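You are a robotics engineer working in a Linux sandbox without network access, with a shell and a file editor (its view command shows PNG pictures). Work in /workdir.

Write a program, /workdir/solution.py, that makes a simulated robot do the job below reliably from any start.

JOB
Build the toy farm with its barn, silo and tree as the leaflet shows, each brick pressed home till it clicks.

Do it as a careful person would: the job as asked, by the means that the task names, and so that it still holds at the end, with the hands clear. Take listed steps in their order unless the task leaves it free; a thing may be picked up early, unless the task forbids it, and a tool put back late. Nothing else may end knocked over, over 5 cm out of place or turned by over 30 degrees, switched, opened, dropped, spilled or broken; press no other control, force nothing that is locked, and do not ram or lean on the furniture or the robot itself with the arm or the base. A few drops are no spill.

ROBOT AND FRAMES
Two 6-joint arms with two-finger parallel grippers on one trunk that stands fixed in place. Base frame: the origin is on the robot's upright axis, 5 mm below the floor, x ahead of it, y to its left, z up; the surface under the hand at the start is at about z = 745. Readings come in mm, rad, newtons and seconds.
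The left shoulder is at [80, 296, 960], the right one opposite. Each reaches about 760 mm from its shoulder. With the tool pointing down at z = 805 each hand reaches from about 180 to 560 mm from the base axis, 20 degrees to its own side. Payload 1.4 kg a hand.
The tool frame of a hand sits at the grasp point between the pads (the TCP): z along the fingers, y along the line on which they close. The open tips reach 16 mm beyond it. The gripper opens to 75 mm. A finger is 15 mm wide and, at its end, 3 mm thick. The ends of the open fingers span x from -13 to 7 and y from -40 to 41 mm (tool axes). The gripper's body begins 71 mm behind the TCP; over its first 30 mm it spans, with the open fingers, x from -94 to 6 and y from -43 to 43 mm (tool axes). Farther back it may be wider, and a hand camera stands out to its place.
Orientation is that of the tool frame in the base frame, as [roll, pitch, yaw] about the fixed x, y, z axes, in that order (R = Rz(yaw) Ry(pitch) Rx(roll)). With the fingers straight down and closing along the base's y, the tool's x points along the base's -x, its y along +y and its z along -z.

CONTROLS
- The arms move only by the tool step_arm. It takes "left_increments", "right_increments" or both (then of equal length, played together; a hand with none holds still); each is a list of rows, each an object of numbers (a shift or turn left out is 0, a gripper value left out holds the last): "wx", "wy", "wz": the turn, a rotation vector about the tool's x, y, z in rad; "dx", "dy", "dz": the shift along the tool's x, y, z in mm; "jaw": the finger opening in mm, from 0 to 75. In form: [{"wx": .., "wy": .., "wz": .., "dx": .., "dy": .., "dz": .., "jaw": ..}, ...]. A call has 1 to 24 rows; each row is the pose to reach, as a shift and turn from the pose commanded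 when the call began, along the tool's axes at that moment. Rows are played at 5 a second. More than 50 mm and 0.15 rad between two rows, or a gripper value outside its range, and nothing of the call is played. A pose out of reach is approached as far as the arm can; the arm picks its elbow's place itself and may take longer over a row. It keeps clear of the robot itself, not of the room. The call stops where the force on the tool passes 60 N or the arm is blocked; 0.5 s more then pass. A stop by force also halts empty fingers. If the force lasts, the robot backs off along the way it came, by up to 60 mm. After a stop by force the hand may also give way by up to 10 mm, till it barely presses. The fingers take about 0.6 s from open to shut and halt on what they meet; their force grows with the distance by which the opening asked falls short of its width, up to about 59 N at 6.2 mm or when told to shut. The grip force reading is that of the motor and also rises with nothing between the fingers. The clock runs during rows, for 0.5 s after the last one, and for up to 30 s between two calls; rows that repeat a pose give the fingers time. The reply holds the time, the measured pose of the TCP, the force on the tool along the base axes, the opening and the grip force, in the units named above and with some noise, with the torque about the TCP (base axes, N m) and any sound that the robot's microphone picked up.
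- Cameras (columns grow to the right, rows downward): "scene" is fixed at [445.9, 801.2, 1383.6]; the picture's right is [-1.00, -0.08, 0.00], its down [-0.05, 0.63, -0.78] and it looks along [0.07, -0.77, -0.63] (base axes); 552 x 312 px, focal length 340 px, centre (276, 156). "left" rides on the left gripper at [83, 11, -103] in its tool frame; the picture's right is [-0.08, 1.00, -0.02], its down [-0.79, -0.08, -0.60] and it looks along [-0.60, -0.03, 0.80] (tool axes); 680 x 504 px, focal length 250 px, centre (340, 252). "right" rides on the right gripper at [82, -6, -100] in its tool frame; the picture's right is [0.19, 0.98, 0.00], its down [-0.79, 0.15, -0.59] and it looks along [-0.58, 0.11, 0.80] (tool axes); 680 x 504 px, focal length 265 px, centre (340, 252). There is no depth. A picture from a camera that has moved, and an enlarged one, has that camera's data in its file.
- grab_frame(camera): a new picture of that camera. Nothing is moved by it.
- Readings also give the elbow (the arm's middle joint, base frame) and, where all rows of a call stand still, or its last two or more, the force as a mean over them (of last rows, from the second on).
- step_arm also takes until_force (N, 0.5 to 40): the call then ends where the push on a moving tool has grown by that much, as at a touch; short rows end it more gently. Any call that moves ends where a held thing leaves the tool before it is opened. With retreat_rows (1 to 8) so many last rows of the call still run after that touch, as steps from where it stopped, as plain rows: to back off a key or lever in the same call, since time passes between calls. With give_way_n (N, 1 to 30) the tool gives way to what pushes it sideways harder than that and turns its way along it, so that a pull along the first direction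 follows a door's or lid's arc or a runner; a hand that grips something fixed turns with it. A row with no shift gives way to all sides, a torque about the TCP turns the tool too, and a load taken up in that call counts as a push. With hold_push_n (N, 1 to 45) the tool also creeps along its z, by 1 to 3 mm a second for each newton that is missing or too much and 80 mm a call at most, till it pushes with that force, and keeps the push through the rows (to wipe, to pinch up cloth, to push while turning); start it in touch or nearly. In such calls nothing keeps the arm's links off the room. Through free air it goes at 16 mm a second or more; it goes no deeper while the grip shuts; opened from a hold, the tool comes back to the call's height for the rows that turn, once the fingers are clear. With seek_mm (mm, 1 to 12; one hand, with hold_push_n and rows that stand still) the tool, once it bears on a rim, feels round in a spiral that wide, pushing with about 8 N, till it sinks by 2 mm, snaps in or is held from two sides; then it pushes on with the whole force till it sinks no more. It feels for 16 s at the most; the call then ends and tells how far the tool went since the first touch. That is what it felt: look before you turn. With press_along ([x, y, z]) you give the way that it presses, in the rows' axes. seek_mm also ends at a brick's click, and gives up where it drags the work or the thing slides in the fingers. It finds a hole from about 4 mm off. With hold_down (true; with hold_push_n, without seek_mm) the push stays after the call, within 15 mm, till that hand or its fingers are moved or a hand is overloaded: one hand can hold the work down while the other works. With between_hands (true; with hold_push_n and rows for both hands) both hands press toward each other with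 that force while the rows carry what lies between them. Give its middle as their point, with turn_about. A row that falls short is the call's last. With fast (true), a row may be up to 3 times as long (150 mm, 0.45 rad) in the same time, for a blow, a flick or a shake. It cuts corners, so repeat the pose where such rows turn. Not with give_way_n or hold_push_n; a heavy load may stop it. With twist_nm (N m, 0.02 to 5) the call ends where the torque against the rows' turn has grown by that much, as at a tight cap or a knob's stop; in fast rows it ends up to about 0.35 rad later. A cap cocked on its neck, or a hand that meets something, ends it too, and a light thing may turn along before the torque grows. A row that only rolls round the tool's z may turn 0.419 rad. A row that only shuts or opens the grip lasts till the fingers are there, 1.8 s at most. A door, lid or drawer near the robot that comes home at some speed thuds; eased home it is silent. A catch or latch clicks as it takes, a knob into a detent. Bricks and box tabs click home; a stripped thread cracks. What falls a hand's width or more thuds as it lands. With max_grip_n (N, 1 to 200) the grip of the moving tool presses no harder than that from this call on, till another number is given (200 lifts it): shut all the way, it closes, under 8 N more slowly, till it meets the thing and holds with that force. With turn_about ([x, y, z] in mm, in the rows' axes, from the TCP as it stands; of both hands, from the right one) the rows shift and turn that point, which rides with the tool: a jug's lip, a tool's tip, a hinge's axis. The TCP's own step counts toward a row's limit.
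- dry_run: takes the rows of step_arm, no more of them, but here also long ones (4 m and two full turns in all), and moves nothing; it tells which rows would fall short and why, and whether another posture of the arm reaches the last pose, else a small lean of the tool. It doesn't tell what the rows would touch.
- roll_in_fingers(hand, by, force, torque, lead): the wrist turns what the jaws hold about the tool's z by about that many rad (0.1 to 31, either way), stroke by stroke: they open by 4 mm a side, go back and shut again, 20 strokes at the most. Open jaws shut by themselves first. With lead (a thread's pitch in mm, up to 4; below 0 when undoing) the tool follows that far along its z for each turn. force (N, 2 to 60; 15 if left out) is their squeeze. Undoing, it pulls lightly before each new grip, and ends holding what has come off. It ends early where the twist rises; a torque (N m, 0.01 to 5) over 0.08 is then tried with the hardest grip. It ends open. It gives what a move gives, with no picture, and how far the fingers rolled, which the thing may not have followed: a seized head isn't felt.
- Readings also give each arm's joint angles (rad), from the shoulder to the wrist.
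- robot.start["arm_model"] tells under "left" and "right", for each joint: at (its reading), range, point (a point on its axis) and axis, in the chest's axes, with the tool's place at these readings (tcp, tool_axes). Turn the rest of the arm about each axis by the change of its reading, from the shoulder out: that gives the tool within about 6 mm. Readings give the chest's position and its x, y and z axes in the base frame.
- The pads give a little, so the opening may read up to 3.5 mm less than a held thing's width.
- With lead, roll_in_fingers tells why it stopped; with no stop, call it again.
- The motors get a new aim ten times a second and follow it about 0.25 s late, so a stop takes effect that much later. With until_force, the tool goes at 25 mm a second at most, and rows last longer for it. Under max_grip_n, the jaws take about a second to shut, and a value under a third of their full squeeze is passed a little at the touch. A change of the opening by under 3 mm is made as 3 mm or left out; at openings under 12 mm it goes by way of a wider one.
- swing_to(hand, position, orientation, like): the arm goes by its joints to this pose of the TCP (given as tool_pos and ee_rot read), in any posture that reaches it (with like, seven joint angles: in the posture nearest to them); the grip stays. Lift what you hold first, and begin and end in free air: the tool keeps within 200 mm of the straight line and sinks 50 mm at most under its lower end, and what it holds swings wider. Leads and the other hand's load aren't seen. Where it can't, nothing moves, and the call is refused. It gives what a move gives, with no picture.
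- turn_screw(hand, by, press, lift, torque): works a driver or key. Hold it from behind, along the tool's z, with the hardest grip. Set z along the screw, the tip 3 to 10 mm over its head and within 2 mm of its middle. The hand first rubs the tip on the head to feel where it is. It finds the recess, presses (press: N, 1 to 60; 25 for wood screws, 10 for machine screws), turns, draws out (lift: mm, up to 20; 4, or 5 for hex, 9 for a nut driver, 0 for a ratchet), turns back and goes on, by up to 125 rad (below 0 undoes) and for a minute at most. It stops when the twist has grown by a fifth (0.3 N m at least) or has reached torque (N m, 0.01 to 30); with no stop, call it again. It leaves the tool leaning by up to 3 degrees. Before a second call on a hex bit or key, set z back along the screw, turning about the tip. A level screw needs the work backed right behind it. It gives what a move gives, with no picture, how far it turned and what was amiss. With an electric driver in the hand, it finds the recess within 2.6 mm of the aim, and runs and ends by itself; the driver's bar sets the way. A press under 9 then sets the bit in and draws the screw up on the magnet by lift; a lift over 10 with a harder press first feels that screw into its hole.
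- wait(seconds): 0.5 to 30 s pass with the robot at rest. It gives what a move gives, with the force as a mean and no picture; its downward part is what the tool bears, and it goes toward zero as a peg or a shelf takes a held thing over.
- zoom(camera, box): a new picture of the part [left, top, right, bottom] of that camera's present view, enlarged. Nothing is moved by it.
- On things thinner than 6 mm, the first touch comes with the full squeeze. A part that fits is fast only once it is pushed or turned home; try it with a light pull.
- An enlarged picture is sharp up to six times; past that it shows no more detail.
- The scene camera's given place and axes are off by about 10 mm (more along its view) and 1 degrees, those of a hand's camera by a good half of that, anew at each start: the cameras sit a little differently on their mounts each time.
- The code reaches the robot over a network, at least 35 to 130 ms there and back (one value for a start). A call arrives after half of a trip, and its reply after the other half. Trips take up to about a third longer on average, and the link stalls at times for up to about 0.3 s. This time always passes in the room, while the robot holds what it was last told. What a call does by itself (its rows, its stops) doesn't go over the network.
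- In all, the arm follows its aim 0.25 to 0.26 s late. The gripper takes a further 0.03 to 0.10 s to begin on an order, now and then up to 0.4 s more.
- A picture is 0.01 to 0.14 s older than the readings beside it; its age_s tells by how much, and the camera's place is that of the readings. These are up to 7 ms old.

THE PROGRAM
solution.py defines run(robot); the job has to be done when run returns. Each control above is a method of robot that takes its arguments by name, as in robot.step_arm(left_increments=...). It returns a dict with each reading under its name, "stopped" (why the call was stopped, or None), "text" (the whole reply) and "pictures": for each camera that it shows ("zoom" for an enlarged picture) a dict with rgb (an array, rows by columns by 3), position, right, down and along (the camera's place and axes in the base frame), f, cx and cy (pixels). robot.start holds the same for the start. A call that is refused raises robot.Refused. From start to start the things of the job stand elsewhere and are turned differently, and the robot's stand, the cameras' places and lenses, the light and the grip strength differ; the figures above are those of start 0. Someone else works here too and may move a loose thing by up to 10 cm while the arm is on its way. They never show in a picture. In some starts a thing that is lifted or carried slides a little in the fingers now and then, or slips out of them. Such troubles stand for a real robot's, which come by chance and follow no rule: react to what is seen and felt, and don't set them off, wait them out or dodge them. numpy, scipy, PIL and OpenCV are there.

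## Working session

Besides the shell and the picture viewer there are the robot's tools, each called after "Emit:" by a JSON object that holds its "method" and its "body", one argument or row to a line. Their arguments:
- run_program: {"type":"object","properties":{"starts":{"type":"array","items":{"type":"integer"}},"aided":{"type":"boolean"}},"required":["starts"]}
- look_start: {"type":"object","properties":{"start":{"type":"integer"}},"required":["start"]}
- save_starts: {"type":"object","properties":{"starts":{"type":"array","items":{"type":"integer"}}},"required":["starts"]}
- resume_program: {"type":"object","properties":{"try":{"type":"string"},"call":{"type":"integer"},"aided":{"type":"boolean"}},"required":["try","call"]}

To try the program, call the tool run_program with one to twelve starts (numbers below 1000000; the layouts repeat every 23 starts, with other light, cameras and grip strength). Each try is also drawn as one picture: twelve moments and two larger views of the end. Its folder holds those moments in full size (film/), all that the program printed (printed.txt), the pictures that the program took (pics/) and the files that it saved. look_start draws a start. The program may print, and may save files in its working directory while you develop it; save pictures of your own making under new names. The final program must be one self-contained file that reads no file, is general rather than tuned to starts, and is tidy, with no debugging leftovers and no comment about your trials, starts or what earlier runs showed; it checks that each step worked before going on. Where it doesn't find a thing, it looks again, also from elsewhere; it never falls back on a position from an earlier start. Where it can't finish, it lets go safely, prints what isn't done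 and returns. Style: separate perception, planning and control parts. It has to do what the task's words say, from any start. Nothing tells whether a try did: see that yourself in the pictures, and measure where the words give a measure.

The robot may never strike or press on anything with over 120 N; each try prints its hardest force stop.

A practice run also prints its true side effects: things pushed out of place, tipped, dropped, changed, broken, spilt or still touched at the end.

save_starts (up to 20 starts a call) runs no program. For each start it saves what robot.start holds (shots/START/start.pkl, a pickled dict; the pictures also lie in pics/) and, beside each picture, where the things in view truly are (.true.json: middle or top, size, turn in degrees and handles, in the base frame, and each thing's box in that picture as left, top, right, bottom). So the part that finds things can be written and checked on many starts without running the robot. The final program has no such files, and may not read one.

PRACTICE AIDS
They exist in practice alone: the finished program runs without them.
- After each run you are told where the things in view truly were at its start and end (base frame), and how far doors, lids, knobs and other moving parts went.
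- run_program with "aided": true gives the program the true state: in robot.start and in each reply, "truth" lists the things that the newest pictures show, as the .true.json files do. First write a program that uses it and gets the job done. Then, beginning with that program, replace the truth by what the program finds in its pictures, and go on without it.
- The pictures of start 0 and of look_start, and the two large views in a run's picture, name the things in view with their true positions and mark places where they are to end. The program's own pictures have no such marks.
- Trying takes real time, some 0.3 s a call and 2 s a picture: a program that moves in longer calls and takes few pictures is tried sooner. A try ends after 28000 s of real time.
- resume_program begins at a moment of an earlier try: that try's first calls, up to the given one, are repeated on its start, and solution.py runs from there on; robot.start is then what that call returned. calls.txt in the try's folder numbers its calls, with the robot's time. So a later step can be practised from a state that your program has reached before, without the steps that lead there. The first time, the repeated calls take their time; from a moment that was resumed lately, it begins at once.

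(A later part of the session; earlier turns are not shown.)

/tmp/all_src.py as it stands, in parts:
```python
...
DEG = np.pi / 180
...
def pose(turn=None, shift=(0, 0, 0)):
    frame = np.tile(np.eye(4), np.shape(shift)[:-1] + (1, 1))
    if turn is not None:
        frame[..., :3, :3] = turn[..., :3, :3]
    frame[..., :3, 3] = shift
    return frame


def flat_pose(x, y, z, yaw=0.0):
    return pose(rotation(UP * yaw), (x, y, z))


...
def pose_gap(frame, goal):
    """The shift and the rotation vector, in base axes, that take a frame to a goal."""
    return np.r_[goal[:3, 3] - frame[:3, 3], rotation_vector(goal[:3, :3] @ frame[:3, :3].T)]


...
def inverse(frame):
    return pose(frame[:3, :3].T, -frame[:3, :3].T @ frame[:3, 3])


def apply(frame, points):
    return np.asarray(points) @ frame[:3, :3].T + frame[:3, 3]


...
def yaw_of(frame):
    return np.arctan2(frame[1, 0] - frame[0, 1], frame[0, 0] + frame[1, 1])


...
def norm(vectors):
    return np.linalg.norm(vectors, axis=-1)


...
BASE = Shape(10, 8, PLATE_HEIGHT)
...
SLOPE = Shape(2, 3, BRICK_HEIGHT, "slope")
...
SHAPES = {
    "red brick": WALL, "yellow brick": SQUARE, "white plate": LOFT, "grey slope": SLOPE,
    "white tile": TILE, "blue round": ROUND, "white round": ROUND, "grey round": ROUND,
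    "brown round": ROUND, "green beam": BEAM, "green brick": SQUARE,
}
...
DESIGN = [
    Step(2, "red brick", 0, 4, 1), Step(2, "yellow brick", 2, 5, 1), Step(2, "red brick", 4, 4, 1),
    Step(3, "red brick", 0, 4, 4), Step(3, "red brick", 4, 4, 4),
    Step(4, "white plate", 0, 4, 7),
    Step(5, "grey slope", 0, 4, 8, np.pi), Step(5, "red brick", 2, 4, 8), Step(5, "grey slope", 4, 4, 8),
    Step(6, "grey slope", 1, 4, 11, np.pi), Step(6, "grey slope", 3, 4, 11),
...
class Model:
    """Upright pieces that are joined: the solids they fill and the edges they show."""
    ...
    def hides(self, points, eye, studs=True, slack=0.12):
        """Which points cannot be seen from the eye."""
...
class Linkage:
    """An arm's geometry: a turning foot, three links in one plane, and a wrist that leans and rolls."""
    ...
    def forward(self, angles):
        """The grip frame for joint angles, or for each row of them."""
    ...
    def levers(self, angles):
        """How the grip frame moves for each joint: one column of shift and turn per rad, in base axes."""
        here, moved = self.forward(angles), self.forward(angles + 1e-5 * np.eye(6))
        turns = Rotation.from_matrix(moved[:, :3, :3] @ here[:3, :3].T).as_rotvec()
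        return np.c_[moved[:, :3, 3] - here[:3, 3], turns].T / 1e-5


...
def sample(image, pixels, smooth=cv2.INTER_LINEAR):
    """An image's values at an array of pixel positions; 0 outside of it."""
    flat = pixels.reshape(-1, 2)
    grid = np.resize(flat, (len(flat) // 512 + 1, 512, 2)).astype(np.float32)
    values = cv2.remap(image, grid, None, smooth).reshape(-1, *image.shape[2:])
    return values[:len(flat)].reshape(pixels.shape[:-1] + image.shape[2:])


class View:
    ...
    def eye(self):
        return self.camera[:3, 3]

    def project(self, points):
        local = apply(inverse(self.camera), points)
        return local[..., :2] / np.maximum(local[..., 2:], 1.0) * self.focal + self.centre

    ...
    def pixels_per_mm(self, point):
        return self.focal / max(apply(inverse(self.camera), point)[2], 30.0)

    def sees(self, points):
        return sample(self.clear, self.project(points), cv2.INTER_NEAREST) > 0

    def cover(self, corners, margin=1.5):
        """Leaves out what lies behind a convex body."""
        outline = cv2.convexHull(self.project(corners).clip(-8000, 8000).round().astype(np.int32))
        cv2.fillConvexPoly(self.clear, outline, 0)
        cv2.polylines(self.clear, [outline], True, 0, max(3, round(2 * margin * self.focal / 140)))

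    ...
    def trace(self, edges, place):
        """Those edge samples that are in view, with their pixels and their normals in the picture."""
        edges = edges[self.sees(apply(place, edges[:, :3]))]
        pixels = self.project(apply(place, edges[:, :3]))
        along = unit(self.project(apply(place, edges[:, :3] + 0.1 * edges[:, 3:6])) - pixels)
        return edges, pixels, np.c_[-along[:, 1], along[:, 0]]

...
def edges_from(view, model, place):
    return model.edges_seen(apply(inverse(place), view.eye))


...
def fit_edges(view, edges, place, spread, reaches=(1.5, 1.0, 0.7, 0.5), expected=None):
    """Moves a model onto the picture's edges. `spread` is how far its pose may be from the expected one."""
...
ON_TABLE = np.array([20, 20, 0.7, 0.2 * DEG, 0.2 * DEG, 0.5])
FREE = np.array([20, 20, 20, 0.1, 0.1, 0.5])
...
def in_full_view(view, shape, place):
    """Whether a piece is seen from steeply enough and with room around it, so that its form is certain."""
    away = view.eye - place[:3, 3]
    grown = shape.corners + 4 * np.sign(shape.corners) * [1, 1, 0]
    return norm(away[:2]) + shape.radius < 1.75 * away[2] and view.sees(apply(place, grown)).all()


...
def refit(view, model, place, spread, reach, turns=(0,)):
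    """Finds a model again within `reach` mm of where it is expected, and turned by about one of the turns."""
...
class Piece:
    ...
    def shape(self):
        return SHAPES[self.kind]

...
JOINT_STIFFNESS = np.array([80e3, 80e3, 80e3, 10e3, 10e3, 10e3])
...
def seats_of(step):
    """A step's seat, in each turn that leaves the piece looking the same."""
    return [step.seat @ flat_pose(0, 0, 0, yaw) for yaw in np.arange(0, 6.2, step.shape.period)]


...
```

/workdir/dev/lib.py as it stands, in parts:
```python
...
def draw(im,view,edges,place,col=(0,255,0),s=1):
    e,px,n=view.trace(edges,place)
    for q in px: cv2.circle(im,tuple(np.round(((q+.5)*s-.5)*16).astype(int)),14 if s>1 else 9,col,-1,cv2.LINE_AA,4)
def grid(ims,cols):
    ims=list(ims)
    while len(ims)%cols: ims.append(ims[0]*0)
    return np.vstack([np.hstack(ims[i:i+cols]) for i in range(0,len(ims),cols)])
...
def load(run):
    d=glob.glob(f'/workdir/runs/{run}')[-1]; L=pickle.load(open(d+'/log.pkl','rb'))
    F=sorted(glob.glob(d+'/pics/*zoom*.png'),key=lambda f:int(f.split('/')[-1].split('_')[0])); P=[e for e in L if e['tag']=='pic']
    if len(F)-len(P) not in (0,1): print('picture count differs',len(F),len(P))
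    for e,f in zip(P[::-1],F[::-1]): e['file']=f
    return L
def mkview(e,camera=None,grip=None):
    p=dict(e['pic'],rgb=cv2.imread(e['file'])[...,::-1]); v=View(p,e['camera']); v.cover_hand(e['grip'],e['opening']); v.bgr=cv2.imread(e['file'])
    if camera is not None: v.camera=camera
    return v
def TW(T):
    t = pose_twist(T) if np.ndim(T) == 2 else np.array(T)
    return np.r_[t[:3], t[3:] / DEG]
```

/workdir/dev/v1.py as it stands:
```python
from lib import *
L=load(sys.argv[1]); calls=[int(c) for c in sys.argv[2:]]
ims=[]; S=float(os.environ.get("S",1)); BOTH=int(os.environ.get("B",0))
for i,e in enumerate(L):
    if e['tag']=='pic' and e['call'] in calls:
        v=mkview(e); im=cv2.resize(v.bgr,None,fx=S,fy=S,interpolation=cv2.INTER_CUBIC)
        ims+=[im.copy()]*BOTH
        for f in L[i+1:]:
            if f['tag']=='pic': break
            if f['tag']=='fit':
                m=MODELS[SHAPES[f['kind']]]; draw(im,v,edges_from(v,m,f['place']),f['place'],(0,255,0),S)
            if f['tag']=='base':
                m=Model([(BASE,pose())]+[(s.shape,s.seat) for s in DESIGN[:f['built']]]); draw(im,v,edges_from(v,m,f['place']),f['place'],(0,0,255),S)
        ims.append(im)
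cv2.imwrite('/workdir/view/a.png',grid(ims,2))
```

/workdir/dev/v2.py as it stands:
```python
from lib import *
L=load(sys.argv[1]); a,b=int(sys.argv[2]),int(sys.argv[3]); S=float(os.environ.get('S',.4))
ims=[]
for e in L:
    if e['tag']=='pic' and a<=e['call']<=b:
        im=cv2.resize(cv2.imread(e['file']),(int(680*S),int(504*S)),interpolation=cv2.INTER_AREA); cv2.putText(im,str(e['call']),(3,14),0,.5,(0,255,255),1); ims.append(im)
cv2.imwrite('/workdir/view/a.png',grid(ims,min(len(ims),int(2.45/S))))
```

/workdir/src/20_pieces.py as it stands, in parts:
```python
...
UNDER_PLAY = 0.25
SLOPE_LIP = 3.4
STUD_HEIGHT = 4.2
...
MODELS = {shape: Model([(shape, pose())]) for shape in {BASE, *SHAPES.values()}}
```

```bash
cd /workdir/dev; cat > o1.py <<'E'
from lib import *
L=load(sys.argv[1]); a,b=int(sys.argv[2]),int(sys.argv[3])
for e in L:
    if not a<=e['call']<=b: continue
    if e['tag']=='pic': p=e; f=None
    if e['tag']=='fit': f=e
    if e['tag']=='base' and f and f['stage']=='hand':
        st=DESIGN[e['built']]; offs=[inverse(e['place']@s)@f['place'] for s in seats_of(st)]; o=min(offs,key=lambda o:abs(yaw_of(o)))
        print(e['call'],'off',TW(o),'base',TW(e['place']@flat_pose(0,0,0,-yaw_of(e['place'])))[:5].round(1),round(yaw_of(e['place'])/DEG,1),'hand',TW(inverse(f['place'])@p['grip'])[:3].round(1),'%.2f %.2f'%(e['outline'],e['studs']))
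E
python o1.py 018_start47 155 183; python o1.py 018_start67 328 400;  S=1.2 python v1.py 018_start47 175 182; cp ../view/a.png /tmp/a1.png; S=1.2 python v1.py 018_start67 343 350; python -c "
import cv2,numpy as np
cv2.imwrite('/workdir/view/a.png',np.vstack([cv2.imread('/tmp/a1.png'),cv2.imread('/workdir/view/a.png')]))"
```

```text
155 off [-1.91  2.22 31.49  0.54 -0.17  0.02] base [ 446.4 -137.7  742.3    0.1    0.1] -66.0 hand [-0.  -2.9  9. ] 0.92 1.03
159 off [-0.23  2.09  7.14  0.08 -0.01  0.08] base [ 446.  -136.8  742.7    0.1    0. ] -65.9 hand [-0.  -3.2  9.2] 0.91 1.01
164 off [-1.06 -0.51  7.72 -0.93 -0.06 -0.13] base [ 446.4 -136.9  742.8    0.2   -0. ] -65.9 hand [-0.1 -2.7  8.8] 0.92 1.01
167 off [-2.35  0.48  7.53 -0.43  0.43 -0.07] base [ 445.9 -137.3  743.     0.1    0.1] -65.9 hand [-0.  -3.1  9.1] 0.91 1.03
173 off [-3.17  0.21  9.64 -0.87  0.36 -0.18] base [ 445.4 -137.3  742.7    0.1    0.2] -65.9 hand [-0.1 -2.9  9. ] 0.92 1.03
175 off [ 0.22  0.58  2.75 -0.32 -0.97 -0.38] base [ 445.  -138.5  741.7   -0.     0.1] -65.8 hand [-0.  -3.4  9.4] 0.91 1.00
182 off [-0.03  0.99 -0.1   0.92  1.55 -0.04] base [ 437.9 -142.7  731.2   -0.9    1.7] -65.7 hand [ 0.1 -3.8  9.7] 0.86 0.97
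328 off [ 1.13 -2.64 18.25 -0.43 -0.42 -0.43] base [399.5 -93.4 739.9  -0.    0.2] -56.6 hand [-3.2  0.1  9.2] 0.84 1.01
330 off [-0.45  0.27  7.48 -0.58 -0.42 -0.39] base [399.1 -92.9 740.3  -0.1   0.1] -56.5 hand [-2.9  0.4  8.8] 0.79 1.02
339 off [ 0.54 -0.42  6.32 -0.38 -0.53 -0.12] base [399.3 -92.6 740.4  -0.    0.1] -56.5 hand [-3.2  0.1  9.1] 0.80 1.03
341 off [-0.04 -0.48  6.28 -0.37 -0.39 -0.05] base [399.2 -92.7 740.3  -0.    0.1] -56.5 hand [-3.3  0.1  9.2] 0.78 1.02
343 off [ 0.22 -0.16  3.43  0.28 -0.5   0.01] base [398.1 -93.4 738.6  -0.    0.3] -56.4 hand [-3.4  0.   9.3] 0.82 1.03
350 off [ 0.01 -0.23  0.69 -1.25 -0.62 -0.28] base [389.1 -93.6 727.3  -0.8   1.7] -56.0 hand [-3.3  0.1  9.3] 0.80 1.02
359 off [ 1.2   0.14 -1.14  0.18 -0.11 -0.06] base [397.  -90.6 741.1   0.4   0.1] -56.2 hand [-3.2  0.1  9.2] 0.46 0.83
372 off [-0.   -0.27  0.69 -0.21 -0.34 -0.41] base [396.9 -91.1 740.8  -0.2   0.2] -55.9 hand [-3.2  0.1  9.2] 0.81 1.02
385 off [ 0.05 -0.23  0.6  -0.1  -0.26 -0.35] base [396.9 -91.  740.8  -0.2   0.2] -55.9 hand [-3.3  0.1  9.3] 0.81 1.02
398 off [-0.01 -0.27  0.69 -0.16 -0.3  -0.37] base [396.6 -90.9 740.7  -0.2   0.2] -55.9 hand [-3.2  0.1  9.2] 0.81 1.02
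```

View /workdir/view/a.png

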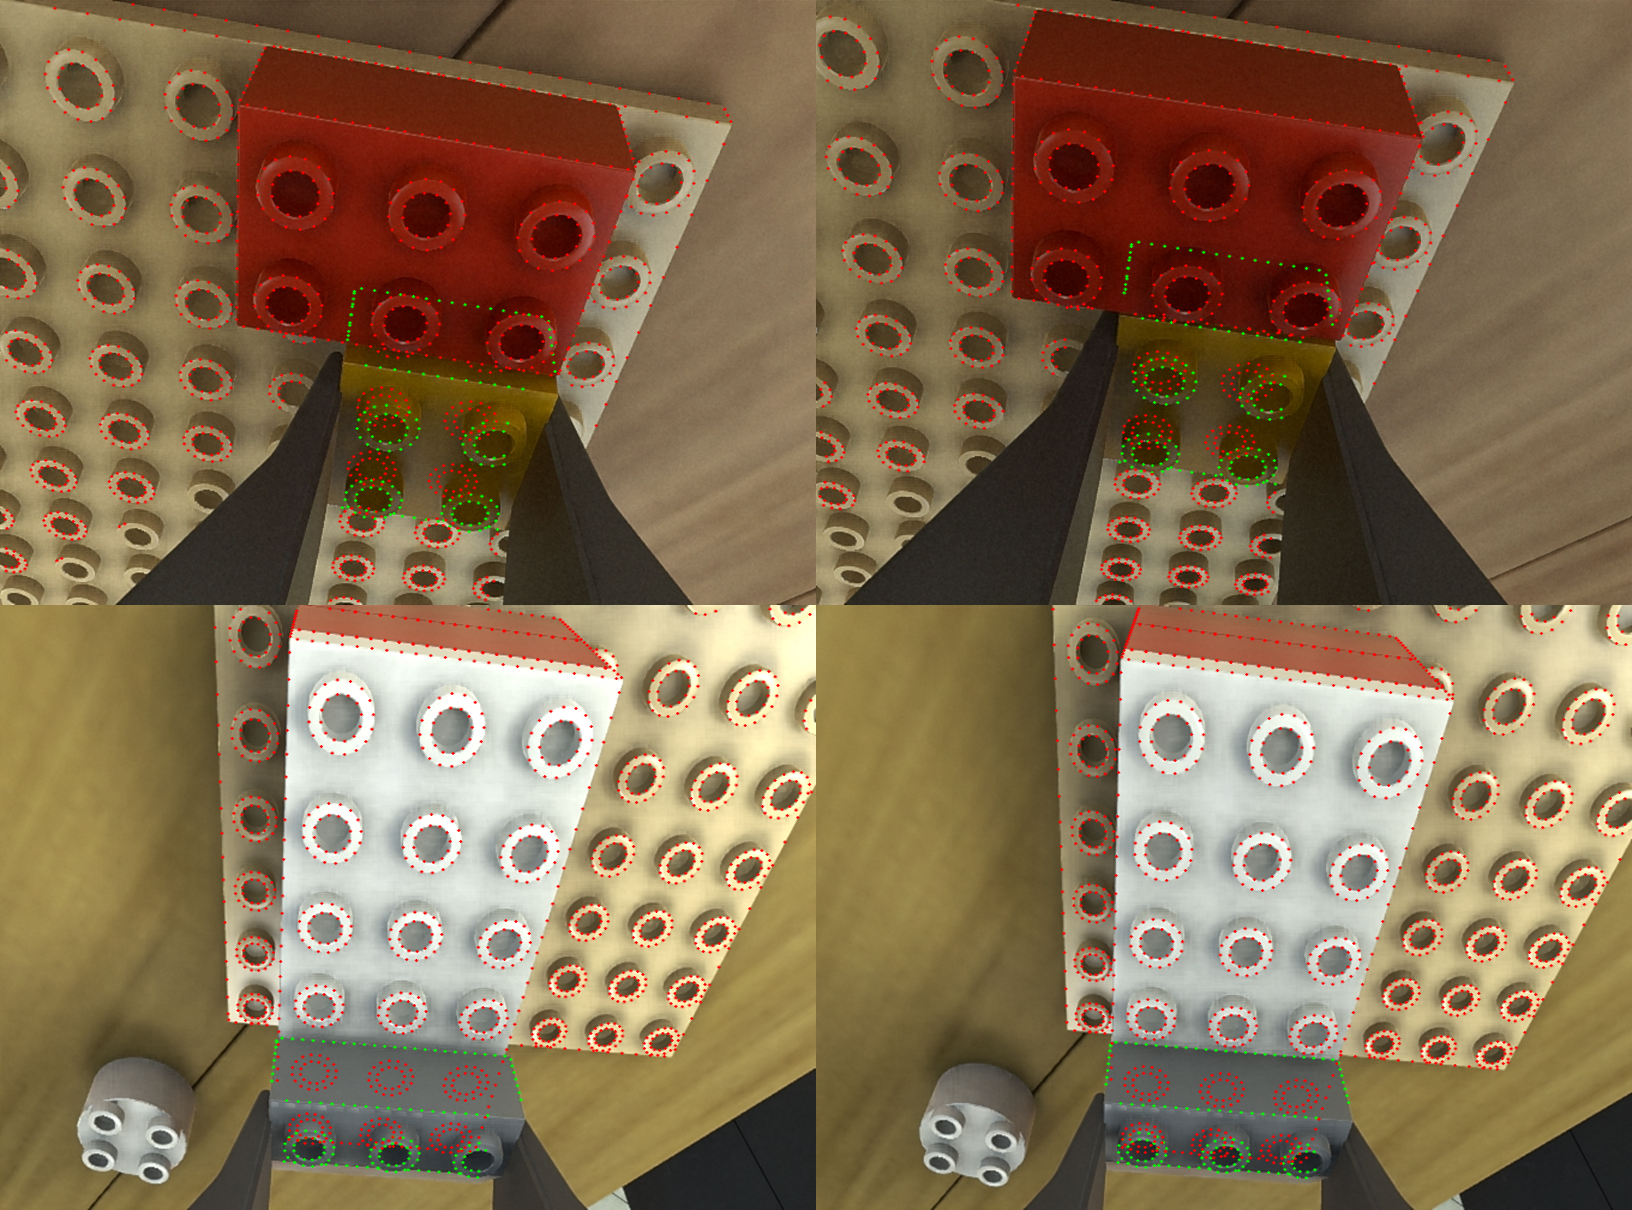

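```bash
cd /workdir/dev; grep -n "PICK\|PLACE" ../runs/018_start67/trace.txt | sed -n '19,27p' | cut -c1-110; python o1.py 018_start67 560 760 | head -48;  S=0.6 python v2.py 018_start67 255 268
```

```text
475:[474 547s] PLACE grey slope of step 5 right [1. 0. 0.]
503:[501 576s] PICK grey slope right [586.5 -81.2 750.8] tilt 24.0 width 47.5
512:[510 587s] PLACE grey slope of step 6 right [0. 0. 0.]
525:[521 601s] PICK grey slope left [497.5 186.4 750.5] tilt 16.0 width 47.5
533:[530 617s] PLACE grey slope of step 6 left [1. 0. 0.]
710:[673 737s] PICK white tile left [326.5 307.4 744.3] tilt 16.0 width 47.5
718:[681 748s] PLACE white tile of step 7 left [0. 0. 0.]
892:[826 867s] PLACE white tile of step 7 left [0. 0. 0.]
993:[907 936s] PICK blue round right [ 302.8 -211.3  748.6] tilt 8.0 width 31.5
561 off [-0.44  1.82  5.55  2.9  -1.05  2.79] base [395.8 -88.8 738.9   0.2   0.2] -55.9 hand [-2.3 -1.5  6.8] 0.68 1.03
566 off [ 1.79 -0.29  5.56 -2.86 -0.38 -3.33] base [396.1 -89.6 740.5   0.1  -0. ] -55.9 hand [-3.6 -0.2  7.7] 0.75 1.03
572 off [ 0.37 -0.34  6.36 -3.21 -0.1  -0.68] base [396.  -89.6 740.8  -0.    0. ] -55.9 hand [-3.5 -0.1  7.6] 0.69 1.03
585 off [ 1.34  0.57  5.12 -3.14 -0.43 -0.99] base [395.7 -89.6 740.7   0.1  -0.1] -56.1 hand [-3.8  0.1  7.8] 0.68 1.03
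596 off [ 0.79  0.58  5.04 -2.9  -0.66 -0.5 ] base [395.7 -89.6 740.6   0.1   0. ] -56.1 hand [-3.8 -0.   7.8] 0.69 1.04
598 off [-0.    0.37  5.23 -3.48 -0.36 -1.33] base [395.2 -88.7 739.1   0.2   0.1] -56.0 hand [-3.2  0.2  7.4] 0.67 1.04
605 off [ 0.85 -0.12  6.1   1.07 -0.39  1.67] base [395.6 -88.7 740.1   0.1  -0. ] -56.3 hand [-4.  -0.2  7.9] 0.70 1.02
613 off [-3.11  2.67  5.63  4.64  0.96  5.1 ] base [395.4 -88.7 740.6   0.   -0. ] -56.4 hand [-0.8 -2.3  5.9] 0.68 1.03
626 off [-1.95  2.4   5.36  4.07 -0.38  4.29] base [392.1 -90.8 740.6  -0.1  -0.1] -61.8 hand [-1.6 -1.9  6.2] 0.69 1.04
628 off [-0.75  2.1   4.75  3.31 -1.71  3.81] base [388.8 -92.5 740.5  -0.   -0.1] -66.1 hand [-2.7 -1.5  6.8] 0.70 1.03
634 off [ 0.95  2.75  4.6   4.12 -5.57  4.71] base [385.  -92.6 739.2   0.1   0.2] -69.9 hand [-4.1 -1.9  6.8] 0.70 1.02
638 off [ 1.17  1.38  4.14 -2.17  2.69  3.69] base [379.8 -92.9 740.4   0.    0.1] -74.1 hand [-5.  -0.8  8.4] 0.73 0.92
651 off [ 0.89  0.66  4.24 -3.48  2.06  1.72] base [377.7 -92.2 740.6   0.    0.1] -77.4 hand [-4.6 -0.4  8.3] 0.73 0.88
664 off [ 0.29  0.    4.66 -4.56  1.69 -0.36] base [376.8 -91.9 740.7   0.    0.1] -78.8 hand [-4.  -0.1  7.9] 0.77 0.87
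666 off [ 0.31 -0.01  3.31 -4.62  1.76 -0.27] base [376.3 -90.9 738.7   0.3   0.2] -78.8 hand [-4.  -0.1  7.9] 0.69 0.88
683 off [ 1.66  3.18 16.62 -1.3  -0.82  2.45] base [379.5 -90.9 740.4   0.    0.1] -79.3 hand [-0.4  0.5  2.8] 0.76 0.92
686 off [-1.07  2.16  5.88  1.61  1.21 -2.19] base [380.2 -90.7 740.8   0.    0. ] -79.2 hand [0.8 0.1 3.9] 0.75 0.92
695 off [ 0.23 -0.77  4.61  1.43  0.79 -0.35] base [379.6 -91.1 741.   -0.    0. ] -79.3 hand [ 0.8 -0.1  3.9] 0.77 0.93
697 off [-0.39 -0.38  4.32  1.69  1.11 -0.6 ] base [379.8 -90.9 741.1   0.    0. ] -79.3 hand [ 1.2 -0.1  4.2] 0.76 0.94
699 off [ 0.37  1.01  5.62  0.97  0.65 -0.28] base [379.3 -90.4 738.5  -0.1   0.8] -79.6 hand [ 0.8 -0.1  3.9] 0.60 0.88
702 off [ 0.28 -0.02  4.43  1.84  0.92 -0.7 ] base [380.4 -91.  741.   -0.   -0. ] -79.3 hand [ 1.  -0.1  4.1] 0.76 0.95
705 off [-0.03 -0.42  5.16  1.48  1.03  0.19] base [380.2 -90.7 740.8  -0.    0. ] -79.3 hand [ 0.9 -0.1  4. ] 0.77 0.95
707 off [-0.46 -0.16  5.01  1.67  1.22  0.08] base [380.2 -90.6 740.7   0.    0. ] -79.2 hand [ 1.1 -0.1  4.2] 0.77 0.95
709 off [-0.01  0.03  4.39  1.81  1.07 -0.09] base [379.7 -89.5 739.4   0.2   0.1] -79.2 hand [ 0.9 -0.1  4. ] 0.77 0.93
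713 off [ 4.36 -1.12  8.89 -0.22 -2.3   0.77] base [380.  -91.1 741.5  -0.   -0. ] -79.3 hand [-2.5  1.   1.2] 0.78 0.96
726 off [ 0.52 -0.37  7.34  0.19 -1.54  0.41] base [379.9 -90.7 740.8  -0.    0.1] -79.3 hand [-2.9  1.1  0.9] 0.76 0.94
734 off [-0.82 -0.67  7.61 -0.35 -1.17  1.15] base [379.9 -90.8 740.7   0.    0. ] -79.3 hand [-3.   1.3  0.8] 0.76 0.95
736 off [-4.2   0.8   4.69 -0.04  1.28 -0.52] base [379.8 -90.8 740.8   0.    0.1] -79.3 hand [0.5 0.  3.6] 0.76 0.93
750 off [-2.38  0.56  4.18  0.21  0.95 -0.98] base [379.7 -89.2 739.1   0.3   0.2] -79.2 hand [ 0.8 -0.1  3.9] 0.75 0.95
754 off [ 6.53 -1.51  9.99  0.04 -3.05  0.29] base [379.5 -90.9 740.5   0.    0.1] -79.3 hand [-2.5  1.   1.1] 0.76 0.95
```

View /workdir/view/a.png

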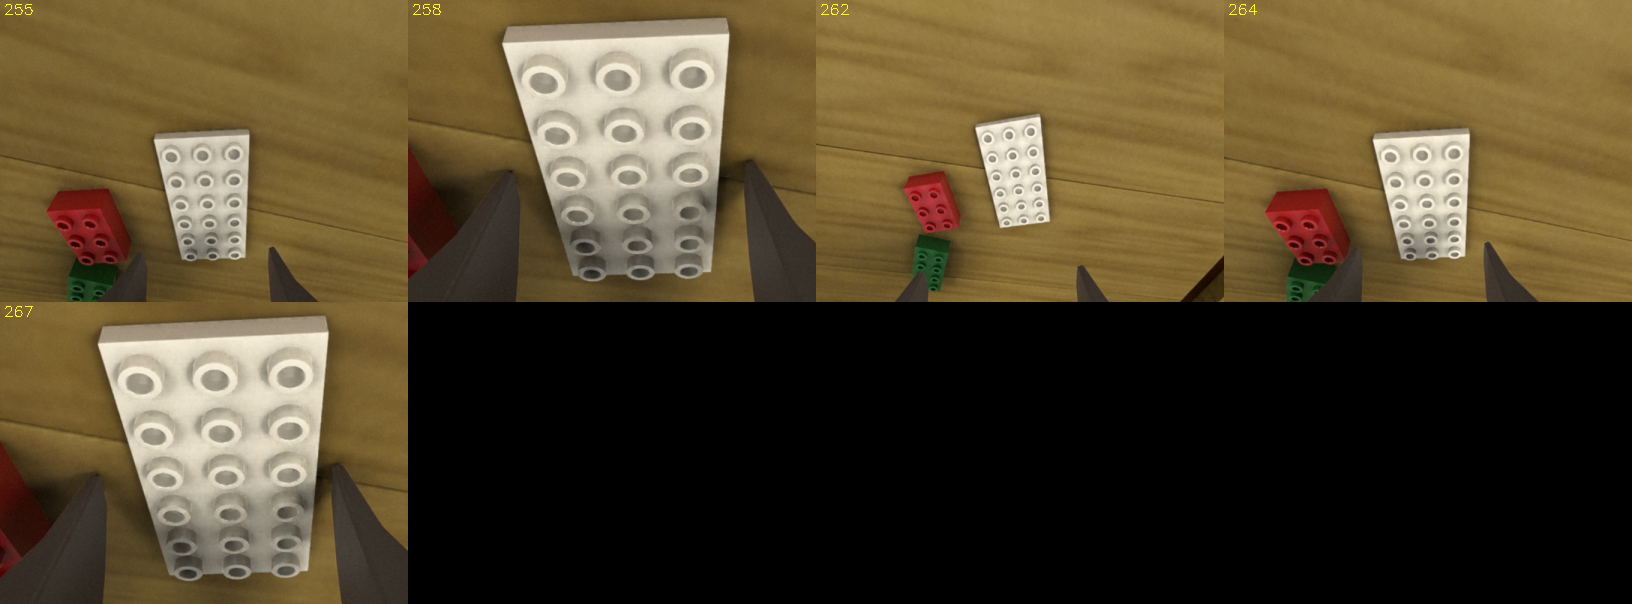

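```bash
cd /workdir/dev; S=0.9 python v1.py 018_start67 532 561 572 664 683 713; python - <<'E'
import cv2,numpy as np
a=cv2.imread('/workdir/view/a.png'); h=a.shape[0]//3; w=a.shape[1]//2
t=[a[i*h:(i+1)*h,j*w:(j+1)*w] for i in range(3) for j in range(2)]
cv2.imwrite('/workdir/view/a.png',np.vstack([np.hstack(t[:3]),np.hstack(t[3:])]))
E
```

```text
(no output)
```

View /workdir/view/a.png

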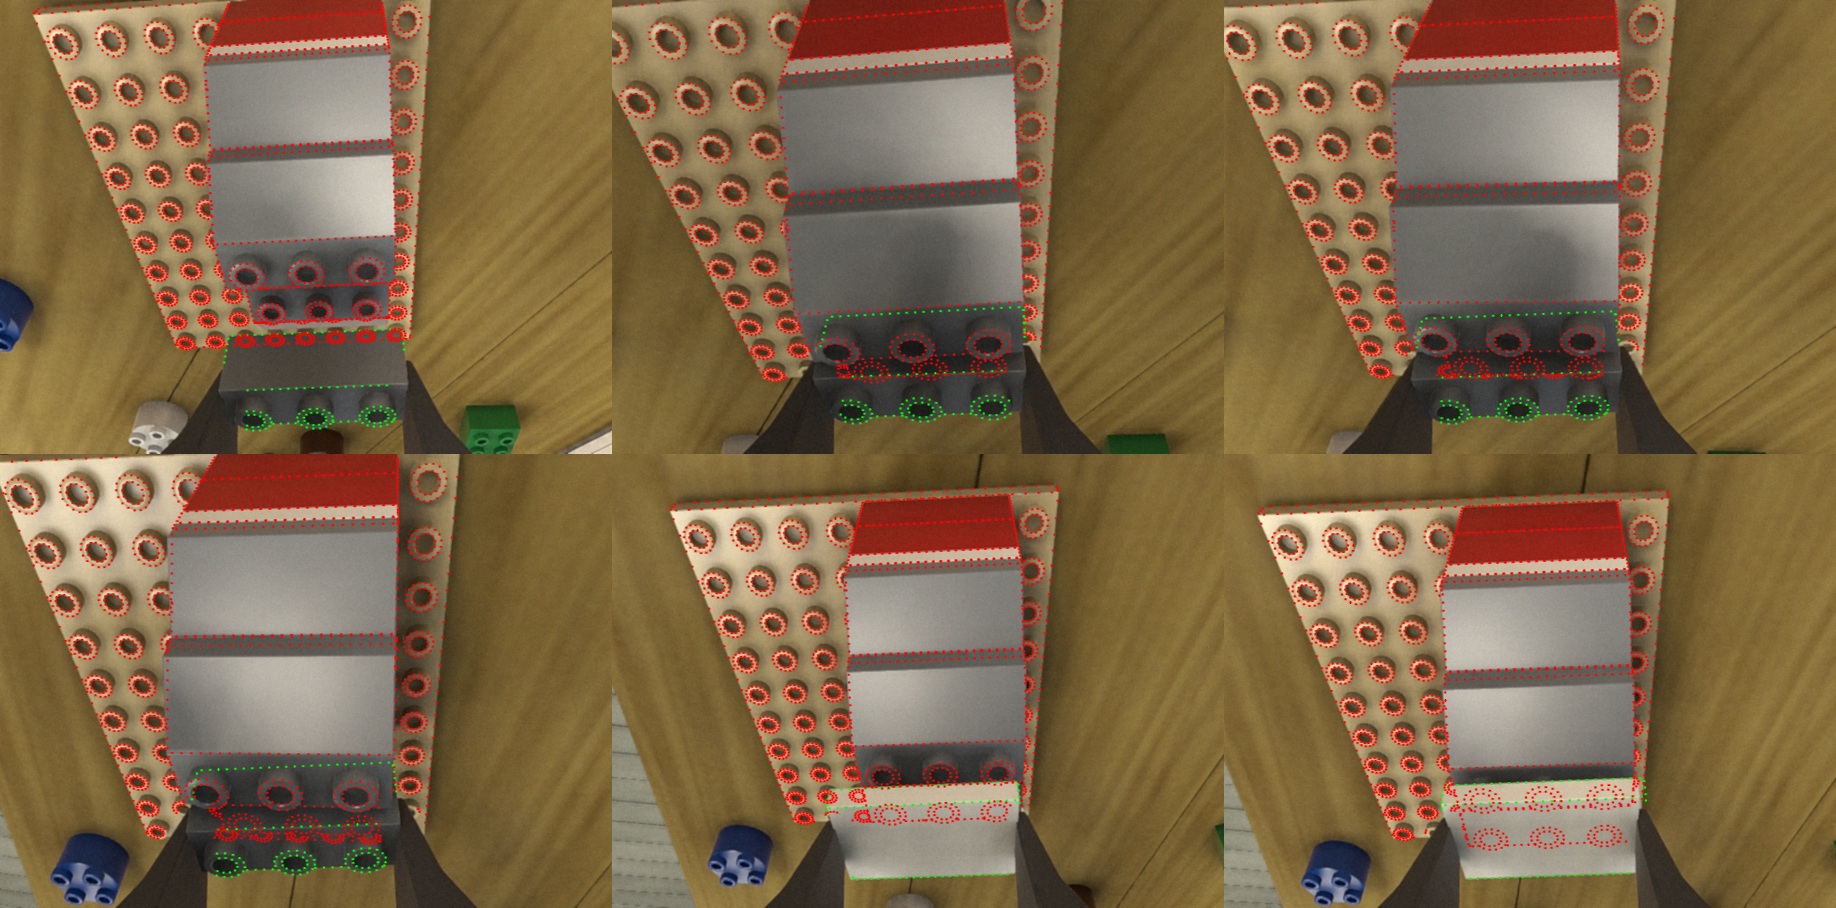

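```bash
cd /workdir/dev; cat > d2.py <<'E'
from lib import *
# slope profile from pictures of the finished roof: the base pose is fitted without slope edges
res=[]
views=[]
for r in ('018_start67','018_start66'):
    L=load(r); seen={}
    for e in L:
        if e['tag']=='pic': p=e; f=None
        if e['tag']=='fit': f=e
        if e['tag']=='base' and e['built']>=7 and seen.get(e['built'],0)<2 and f:
            seen[e['built']]=seen.get(e['built'],0)+1
            v=mkview(p); v.cover(apply(f['place'],SHAPES[f['kind']].outline))
            m=Model([(BASE,pose())]+[(s.shape,s.seat) for s in DESIGN[:e['built']]])
            ed=edges_from(v,m,e['place']); fit=fit_edges(v,ed[ed[:,6]!=0],e['place'],FREE,(.5,.5))
            views.append((v,m,fit.place,e['built'],r,e['call']))
def resp(v,m,place,seat,x,z):
    pts=np.c_[np.full(20,x),np.linspace(-21,21,20),np.full(20,z)]; loc=apply(seat,pts); eye=apply(inverse(place),v.eye)
    ed=np.c_[loc,np.tile(seat[:3,1],(20,1)),np.zeros(20)]
    return ed
for name,(x0,z0),d in (('lip',(15.75,4.5),(0,1)),('ridge',(0,19.2),(1,0)),('foot',(15.75,.25),(0,1)),('back',(-15.75,19.2),(0,1))):
    out=[]
    for v,m,place,b,r,c in views:
        for s in DESIGN[:b]:
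            if s.shape is not SLOPE: continue
            ed=resp(v,m,place,s.seat,x0,z0); ok=~m.hides(ed[:,:3]+[0,0,.3],apply(inverse(place),v.eye))&v.sees(apply(place,ed[:,:3]))
            if ok.sum()<10: continue
            ts=np.arange(-2,2.01,.1); R=[]
            for t in ts:
                e2,px,n=v.trace(resp(v,m,place,s.seat,x0+t*d[0],z0+t*d[1])[ok],place)
                R.append(norm(sample(v.across,px)*n[:,:1]+sample(v.down,px)*n[:,1:]).mean() if len(px) else 0)
            R=np.array(R)
            if R.max()>2.5*np.median(R): out.append(round(float(ts[R.argmax()]),1))
    print(name,(x0,z0),sorted(out))
E
python d2.py
cat > fl.py <<'E'
from lib import *
# joint compliance from the apparent move of the plate under load
import re
A=[];B=[]
for r in glob.glob('/workdir/runs/01[58]_*'):
    r=r.split('/')[-1]; L=load(r); n=int(r.split('start')[1]); st=pickle.load(open(f'/workdir/shots/{n%23}/start.pkl','rb')); lk={s:Linkage(st,s) for s in('left','right')}
    F={}
    for l in open(f'/workdir/runs/{r}/trace.txt'):
        if '  press ' in l:
            c=int(l[1:].split()[0]); f=np.array(l[l.rindex('[')+1:l.rindex(']')].split(),float); F[c+(r[:3]=='018')]=f
    last=None; prev=None
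    for e in L:
        if e['tag']=='pic': p=e
        if e['tag']=='base':
            if e['call'] in F and last and last[0]['built']==e['built']==prev[0]['built'] and F[e['call']][2]>14:
                f=F[e['call']][2]; J=lk[p['side']].levers(p['q']); true=prev[0]['place']@inverse(e['place'])@p['grip']; g=pose_gap(p['grip'],true)
                tau=J.T@np.r_[0,0,f,0,0,0]; A.append(J*tau); B.append(g)
A=np.array(A);B=np.array(B); W=np.array([.2,.2,1,200,200,50])
for cols in ([1,2,3,4],):
    c=np.linalg.lstsq((A[:,:,cols]*W[:,None]).reshape(-1,len(cols)),(B*W).ravel(),rcond=None)[0]; print(len(A),'stiffness Nm/rad',1e-3/c)
    R=B-A[:,:,cols]@c; print(TW(np.sqrt((B**2).mean(0))),TW(np.sqrt((R**2).mean(0))))
E
python fl.py
```

```text
lip (15.75, 4.5) [2.0, 2.0, 2.0, 2.0, 2.0, 2.0, 2.0, 2.0, 2.0, 2.0, 2.0, 2.0, 2.0, 2.0, 2.0, 2.0, 2.0, 2.0, 2.0, 2.0, 2.0, 2.0, 2.0, 2.0, 2.0, 2.0, 2.0, 2.0, 2.0, 2.0, 2.0, 2.0, 2.0, 2.0, 2.0, 2.0, 2.0, 2.0, 2.0, 2.0, 2.0, 2.0, 2.0, 2.0, 2.0, 2.0, 2.0, 2.0]
ridge (0, 19.2) [-0.8, -0.7, -0.7, -0.6, -0.6, -0.6, -0.6, -0.6, -0.5, -0.5, -0.4, -0.4, -0.3, -0.1, 0.0, 0.0, 0.0, 0.0, 0.1, 0.1, 0.1, 0.1, 0.1, 0.3]
foot (15.75, 0.25) [-0.8, -0.7, -0.6, -0.2, -0.2, 0.0, 0.0, 0.0, 0.0, 0.0, 0.1, 0.1, 0.1, 0.1, 0.1, 0.1, 0.1, 0.1, 0.1, 0.2, 0.2, 0.2, 0.2, 0.2, 0.2, 0.2, 0.2, 0.2, 0.3, 0.3, 0.3, 0.3, 0.3, 0.3, 0.3, 0.3, 0.4, 0.4, 0.5]
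back (-15.75, 19.2) [0.1, 0.1, 0.2, 0.3, 0.5]Traceback (most recent call last):
  File "/workdir/dev/fl.py", line 20, in <module>
    c=np.linalg.lstsq((A[:,:,cols]*W[:,None]).reshape(-1,len(cols)),(B*W).ravel(),rcond=None)[0]; print(len(A),'stiffness Nm/rad',1e-3/c)
                       ~^^^^^^^^^^
IndexError: too many indices for array: array is 1-dimensional, but 3 were indexed
```

```bash
cd /workdir/dev; sed -i "s/(('lip',(15.75,4.5),(0,1)),.*):$/(('lip',(15.75,6.5),(0,1)),):/" d2.py; python d2.py
python - <<'E'
s=open('fl.py').read()
s=s.replace("A.append(J*tau); B.append(g)\n","A.append(J*tau); B.append(g)\n            prev,last=last,(e,p)\n")
open('fl.py','w').write(s)
E
python fl.py
```

```text
lip (15.75, 6.5) [0.6, 0.6, 0.6, 0.7, 0.7, 0.7, 0.7, 0.7, 0.7, 0.7, 0.7, 0.7, 0.7, 0.8, 0.8, 0.8, 0.8, 0.8, 0.8, 0.8, 0.8, 0.8, 0.8, 0.8, 0.8, 0.9, 0.9, 0.9, 0.9, 1.0, 1.0, 1.0, 1.0, 1.0, 1.1, 1.1]
21 stiffness Nm/rad [1027.13  770.51  261.89   95.38]
[4.08 2.81 6.19 0.63 0.83 0.23] [1.1  1.2  1.88 0.18 0.17 0.23]
```

```bash
cd /workdir; sed -i 's/^SLOPE_LIP = 3.4/SLOPE_LIP = 7.2/' src/20_pieces.py; cd dev; python - <<'E'
from lib import *
for r,cs in (('018_start47',((322,46),(322,38),(175,46))),('018_start67',((308,38),(343,46)))):
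    L=load(r); n=int(r.split('start')[1]); st=pickle.load(open(f'/workdir/shots/{n%23}/start.pkl','rb'))
    for c,F in cs:
        p=[e for e in L if e['tag']=='pic' and e['call']==c][0]; lk=Linkage(st,p['side']); J=lk.levers(p['q']); tau=J.T@[0,0,-F,0,0,0]
        print(r,c,F,'tau',tau/1000,'bend',tau/JOINT_STIFFNESS,TW(pose_gap(lk.forward(p['q']),lk.forward(p['q']+tau/JOINT_STIFFNESS))),p['q'])
ims=[]
for r in ('018_start67','018_start66'):
  L=load(r)
  for e in L:
    if e['tag']=='pic': p=e
    if e['tag']=='colour' and e['kind']=='grey slope':
        v=mkview(p); eye=apply(inverse(e['place']),v.eye); s=v.pixels_per_mm(e['place'][:3,3])
        if s>3.2 and abs(eye[1])>.45*eye[2] and in_full_view(v,SLOPE,e['place']) and len(ims)<6:
            f=refit(v,MODELS[SLOPE],e['place'],ON_TABLE,2); S=9/s; im=cv2.resize(v.bgr,None,fx=S,fy=S,interpolation=cv2.INTER_CUBIC); draw(im,v,edges_from(v,MODELS[SLOPE],f.place),f.place,s=S)
            c=v.project(apply(f.place,[0,0,11]))*S; ims.append(cv2.getRectSubPix(im,(520,440),tuple(c.astype(float)))); print(f.outline,f.studs)
cv2.imwrite('/workdir/view/a.png',grid(ims,3))
E
```

```text
018_start47 322 46 tau [ 0.   24.98 14.24  2.74  0.66 -0.06] bend [ 0.    0.31  0.18  0.27  0.07 -0.01] [-142.14  155.19 -163.06   33.26   28.67   -0.29] [ 0.77  1.08  0.86  0.8   1.42 -0.28]
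018_start47 322 38 tau [ 0.   20.63 11.77  2.26  0.55 -0.05] bend [ 0.    0.26  0.15  0.23  0.05 -0.  ] [-115.08  125.92 -146.49   27.47   23.69   -0.02] [ 0.77  1.08  0.86  0.8   1.42 -0.28]
018_start47 175 46 tau [ 0.   19.77 10.37 -0.15  1.01  0.02] bend [ 0.    0.25  0.13 -0.01  0.1   0.  ] [ -94.7   -64.07 -114.94  -13.81   16.43    0.97] [0.43 0.89 1.36 0.91 1.69 1.56]
018_start67 308 38 tau [ 0.   18.26 10.04  0.75  0.12 -0.03] bend [ 0.    0.23  0.13  0.08  0.01 -0.  ] [ -81.09   85.49 -118.49   17.98   16.75   -0.13] [ 0.79  0.96  1.1   0.84  1.51 -0.17]
018_start67 343 46 tau [ 0.   19.12 11.38  0.67 -1.01  0.12] bend [ 0.    0.24  0.14  0.07 -0.1   0.01] [-102.95  -72.59 -106.88  -13.78   22.53   -1.56] [ 0.77  0.69  1.52  0.86  1.45 -1.45]Traceback (most recent call last):
  File "<stdin>", line 17, in <module>
  File "/workdir/dev/lib.py", line 15, in grid
    return np.vstack([np.hstack(ims[i:i+cols]) for i in range(0,len(ims),cols)])
           ~~~~~~~~~^^^^^^^^^^^^^^^^^^^^^^^^^^^^^^^^^^^^^^^^^^^^^^^^^^^^^^^^^^^^
    return _nx.concatenate(arrs, 0, dtype=dtype, casting=casting)
           ~~~~~~~~~~~~~~~^^^^^^^^^^^^^^^^^^^^^^^^^^^^^^^^^^^^^^^
ValueError: need at least one array to concatenate
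```

View /workdir/view/a.png

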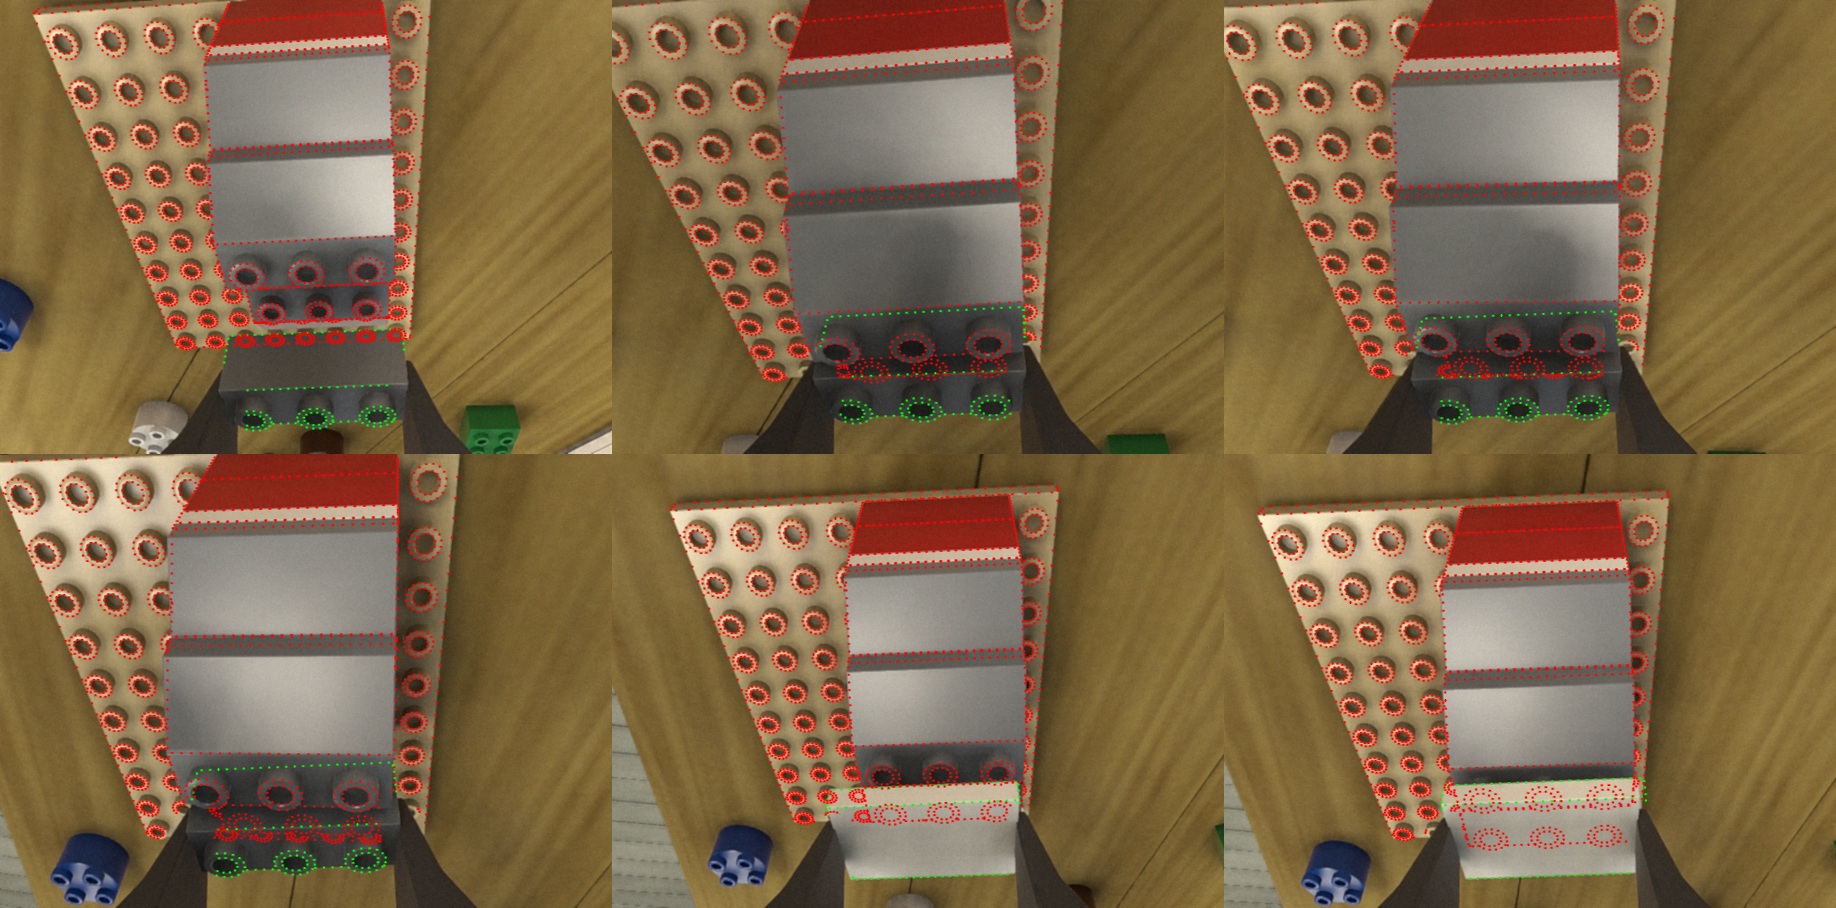

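```bash
cd /workdir/dev; python - <<'E'
from lib import *
ims=[];C=[]
for r in ('018_start67','018_start66','018_start47'):
  L=load(r)
  for e in L:
    if e['tag']=='pic': p=e
    if e['tag']=='colour' and e['kind']=='grey slope':
        eye=apply(inverse(e['place']),p['camera'][:3,3]); s=p['pic']['f']/norm(eye)
        if abs(eye[1])>.45*eye[2] and abs(eye[1])>abs(eye[0]): C.append((s,p,e))
for s,p,e in sorted(C,key=lambda c:-c[0])[:6]:
    v=mkview(p); f=refit(v,MODELS[SLOPE],e['place'],ON_TABLE,2); S=6/v.pixels_per_mm(e['place'][:3,3]); im=cv2.resize(v.bgr,None,fx=S,fy=S,interpolation=cv2.INTER_CUBIC); draw(im,v,edges_from(v,MODELS[SLOPE],f.place),f.place,s=S)
    c=v.project(apply(f.place,[0,0,11]))*S; ims.append(cv2.getRectSubPix(im,(420,380),tuple(c.astype(float)))); print(s,f.outline,f.studs)
cv2.imwrite('/workdir/view/a.png',grid(ims,3))
E
```

```text
2.536574126240411 0.894386 0.83951455
2.426609137599828 0.8328087 0.9075942
1.9347018950988442 0.82281697 1.0385995
1.7117497728824684 0.58782965 0.9321401
1.5939406779765977 0.9149491 1.0792094
1.5937333052887808 0.9145972 1.0857389
```

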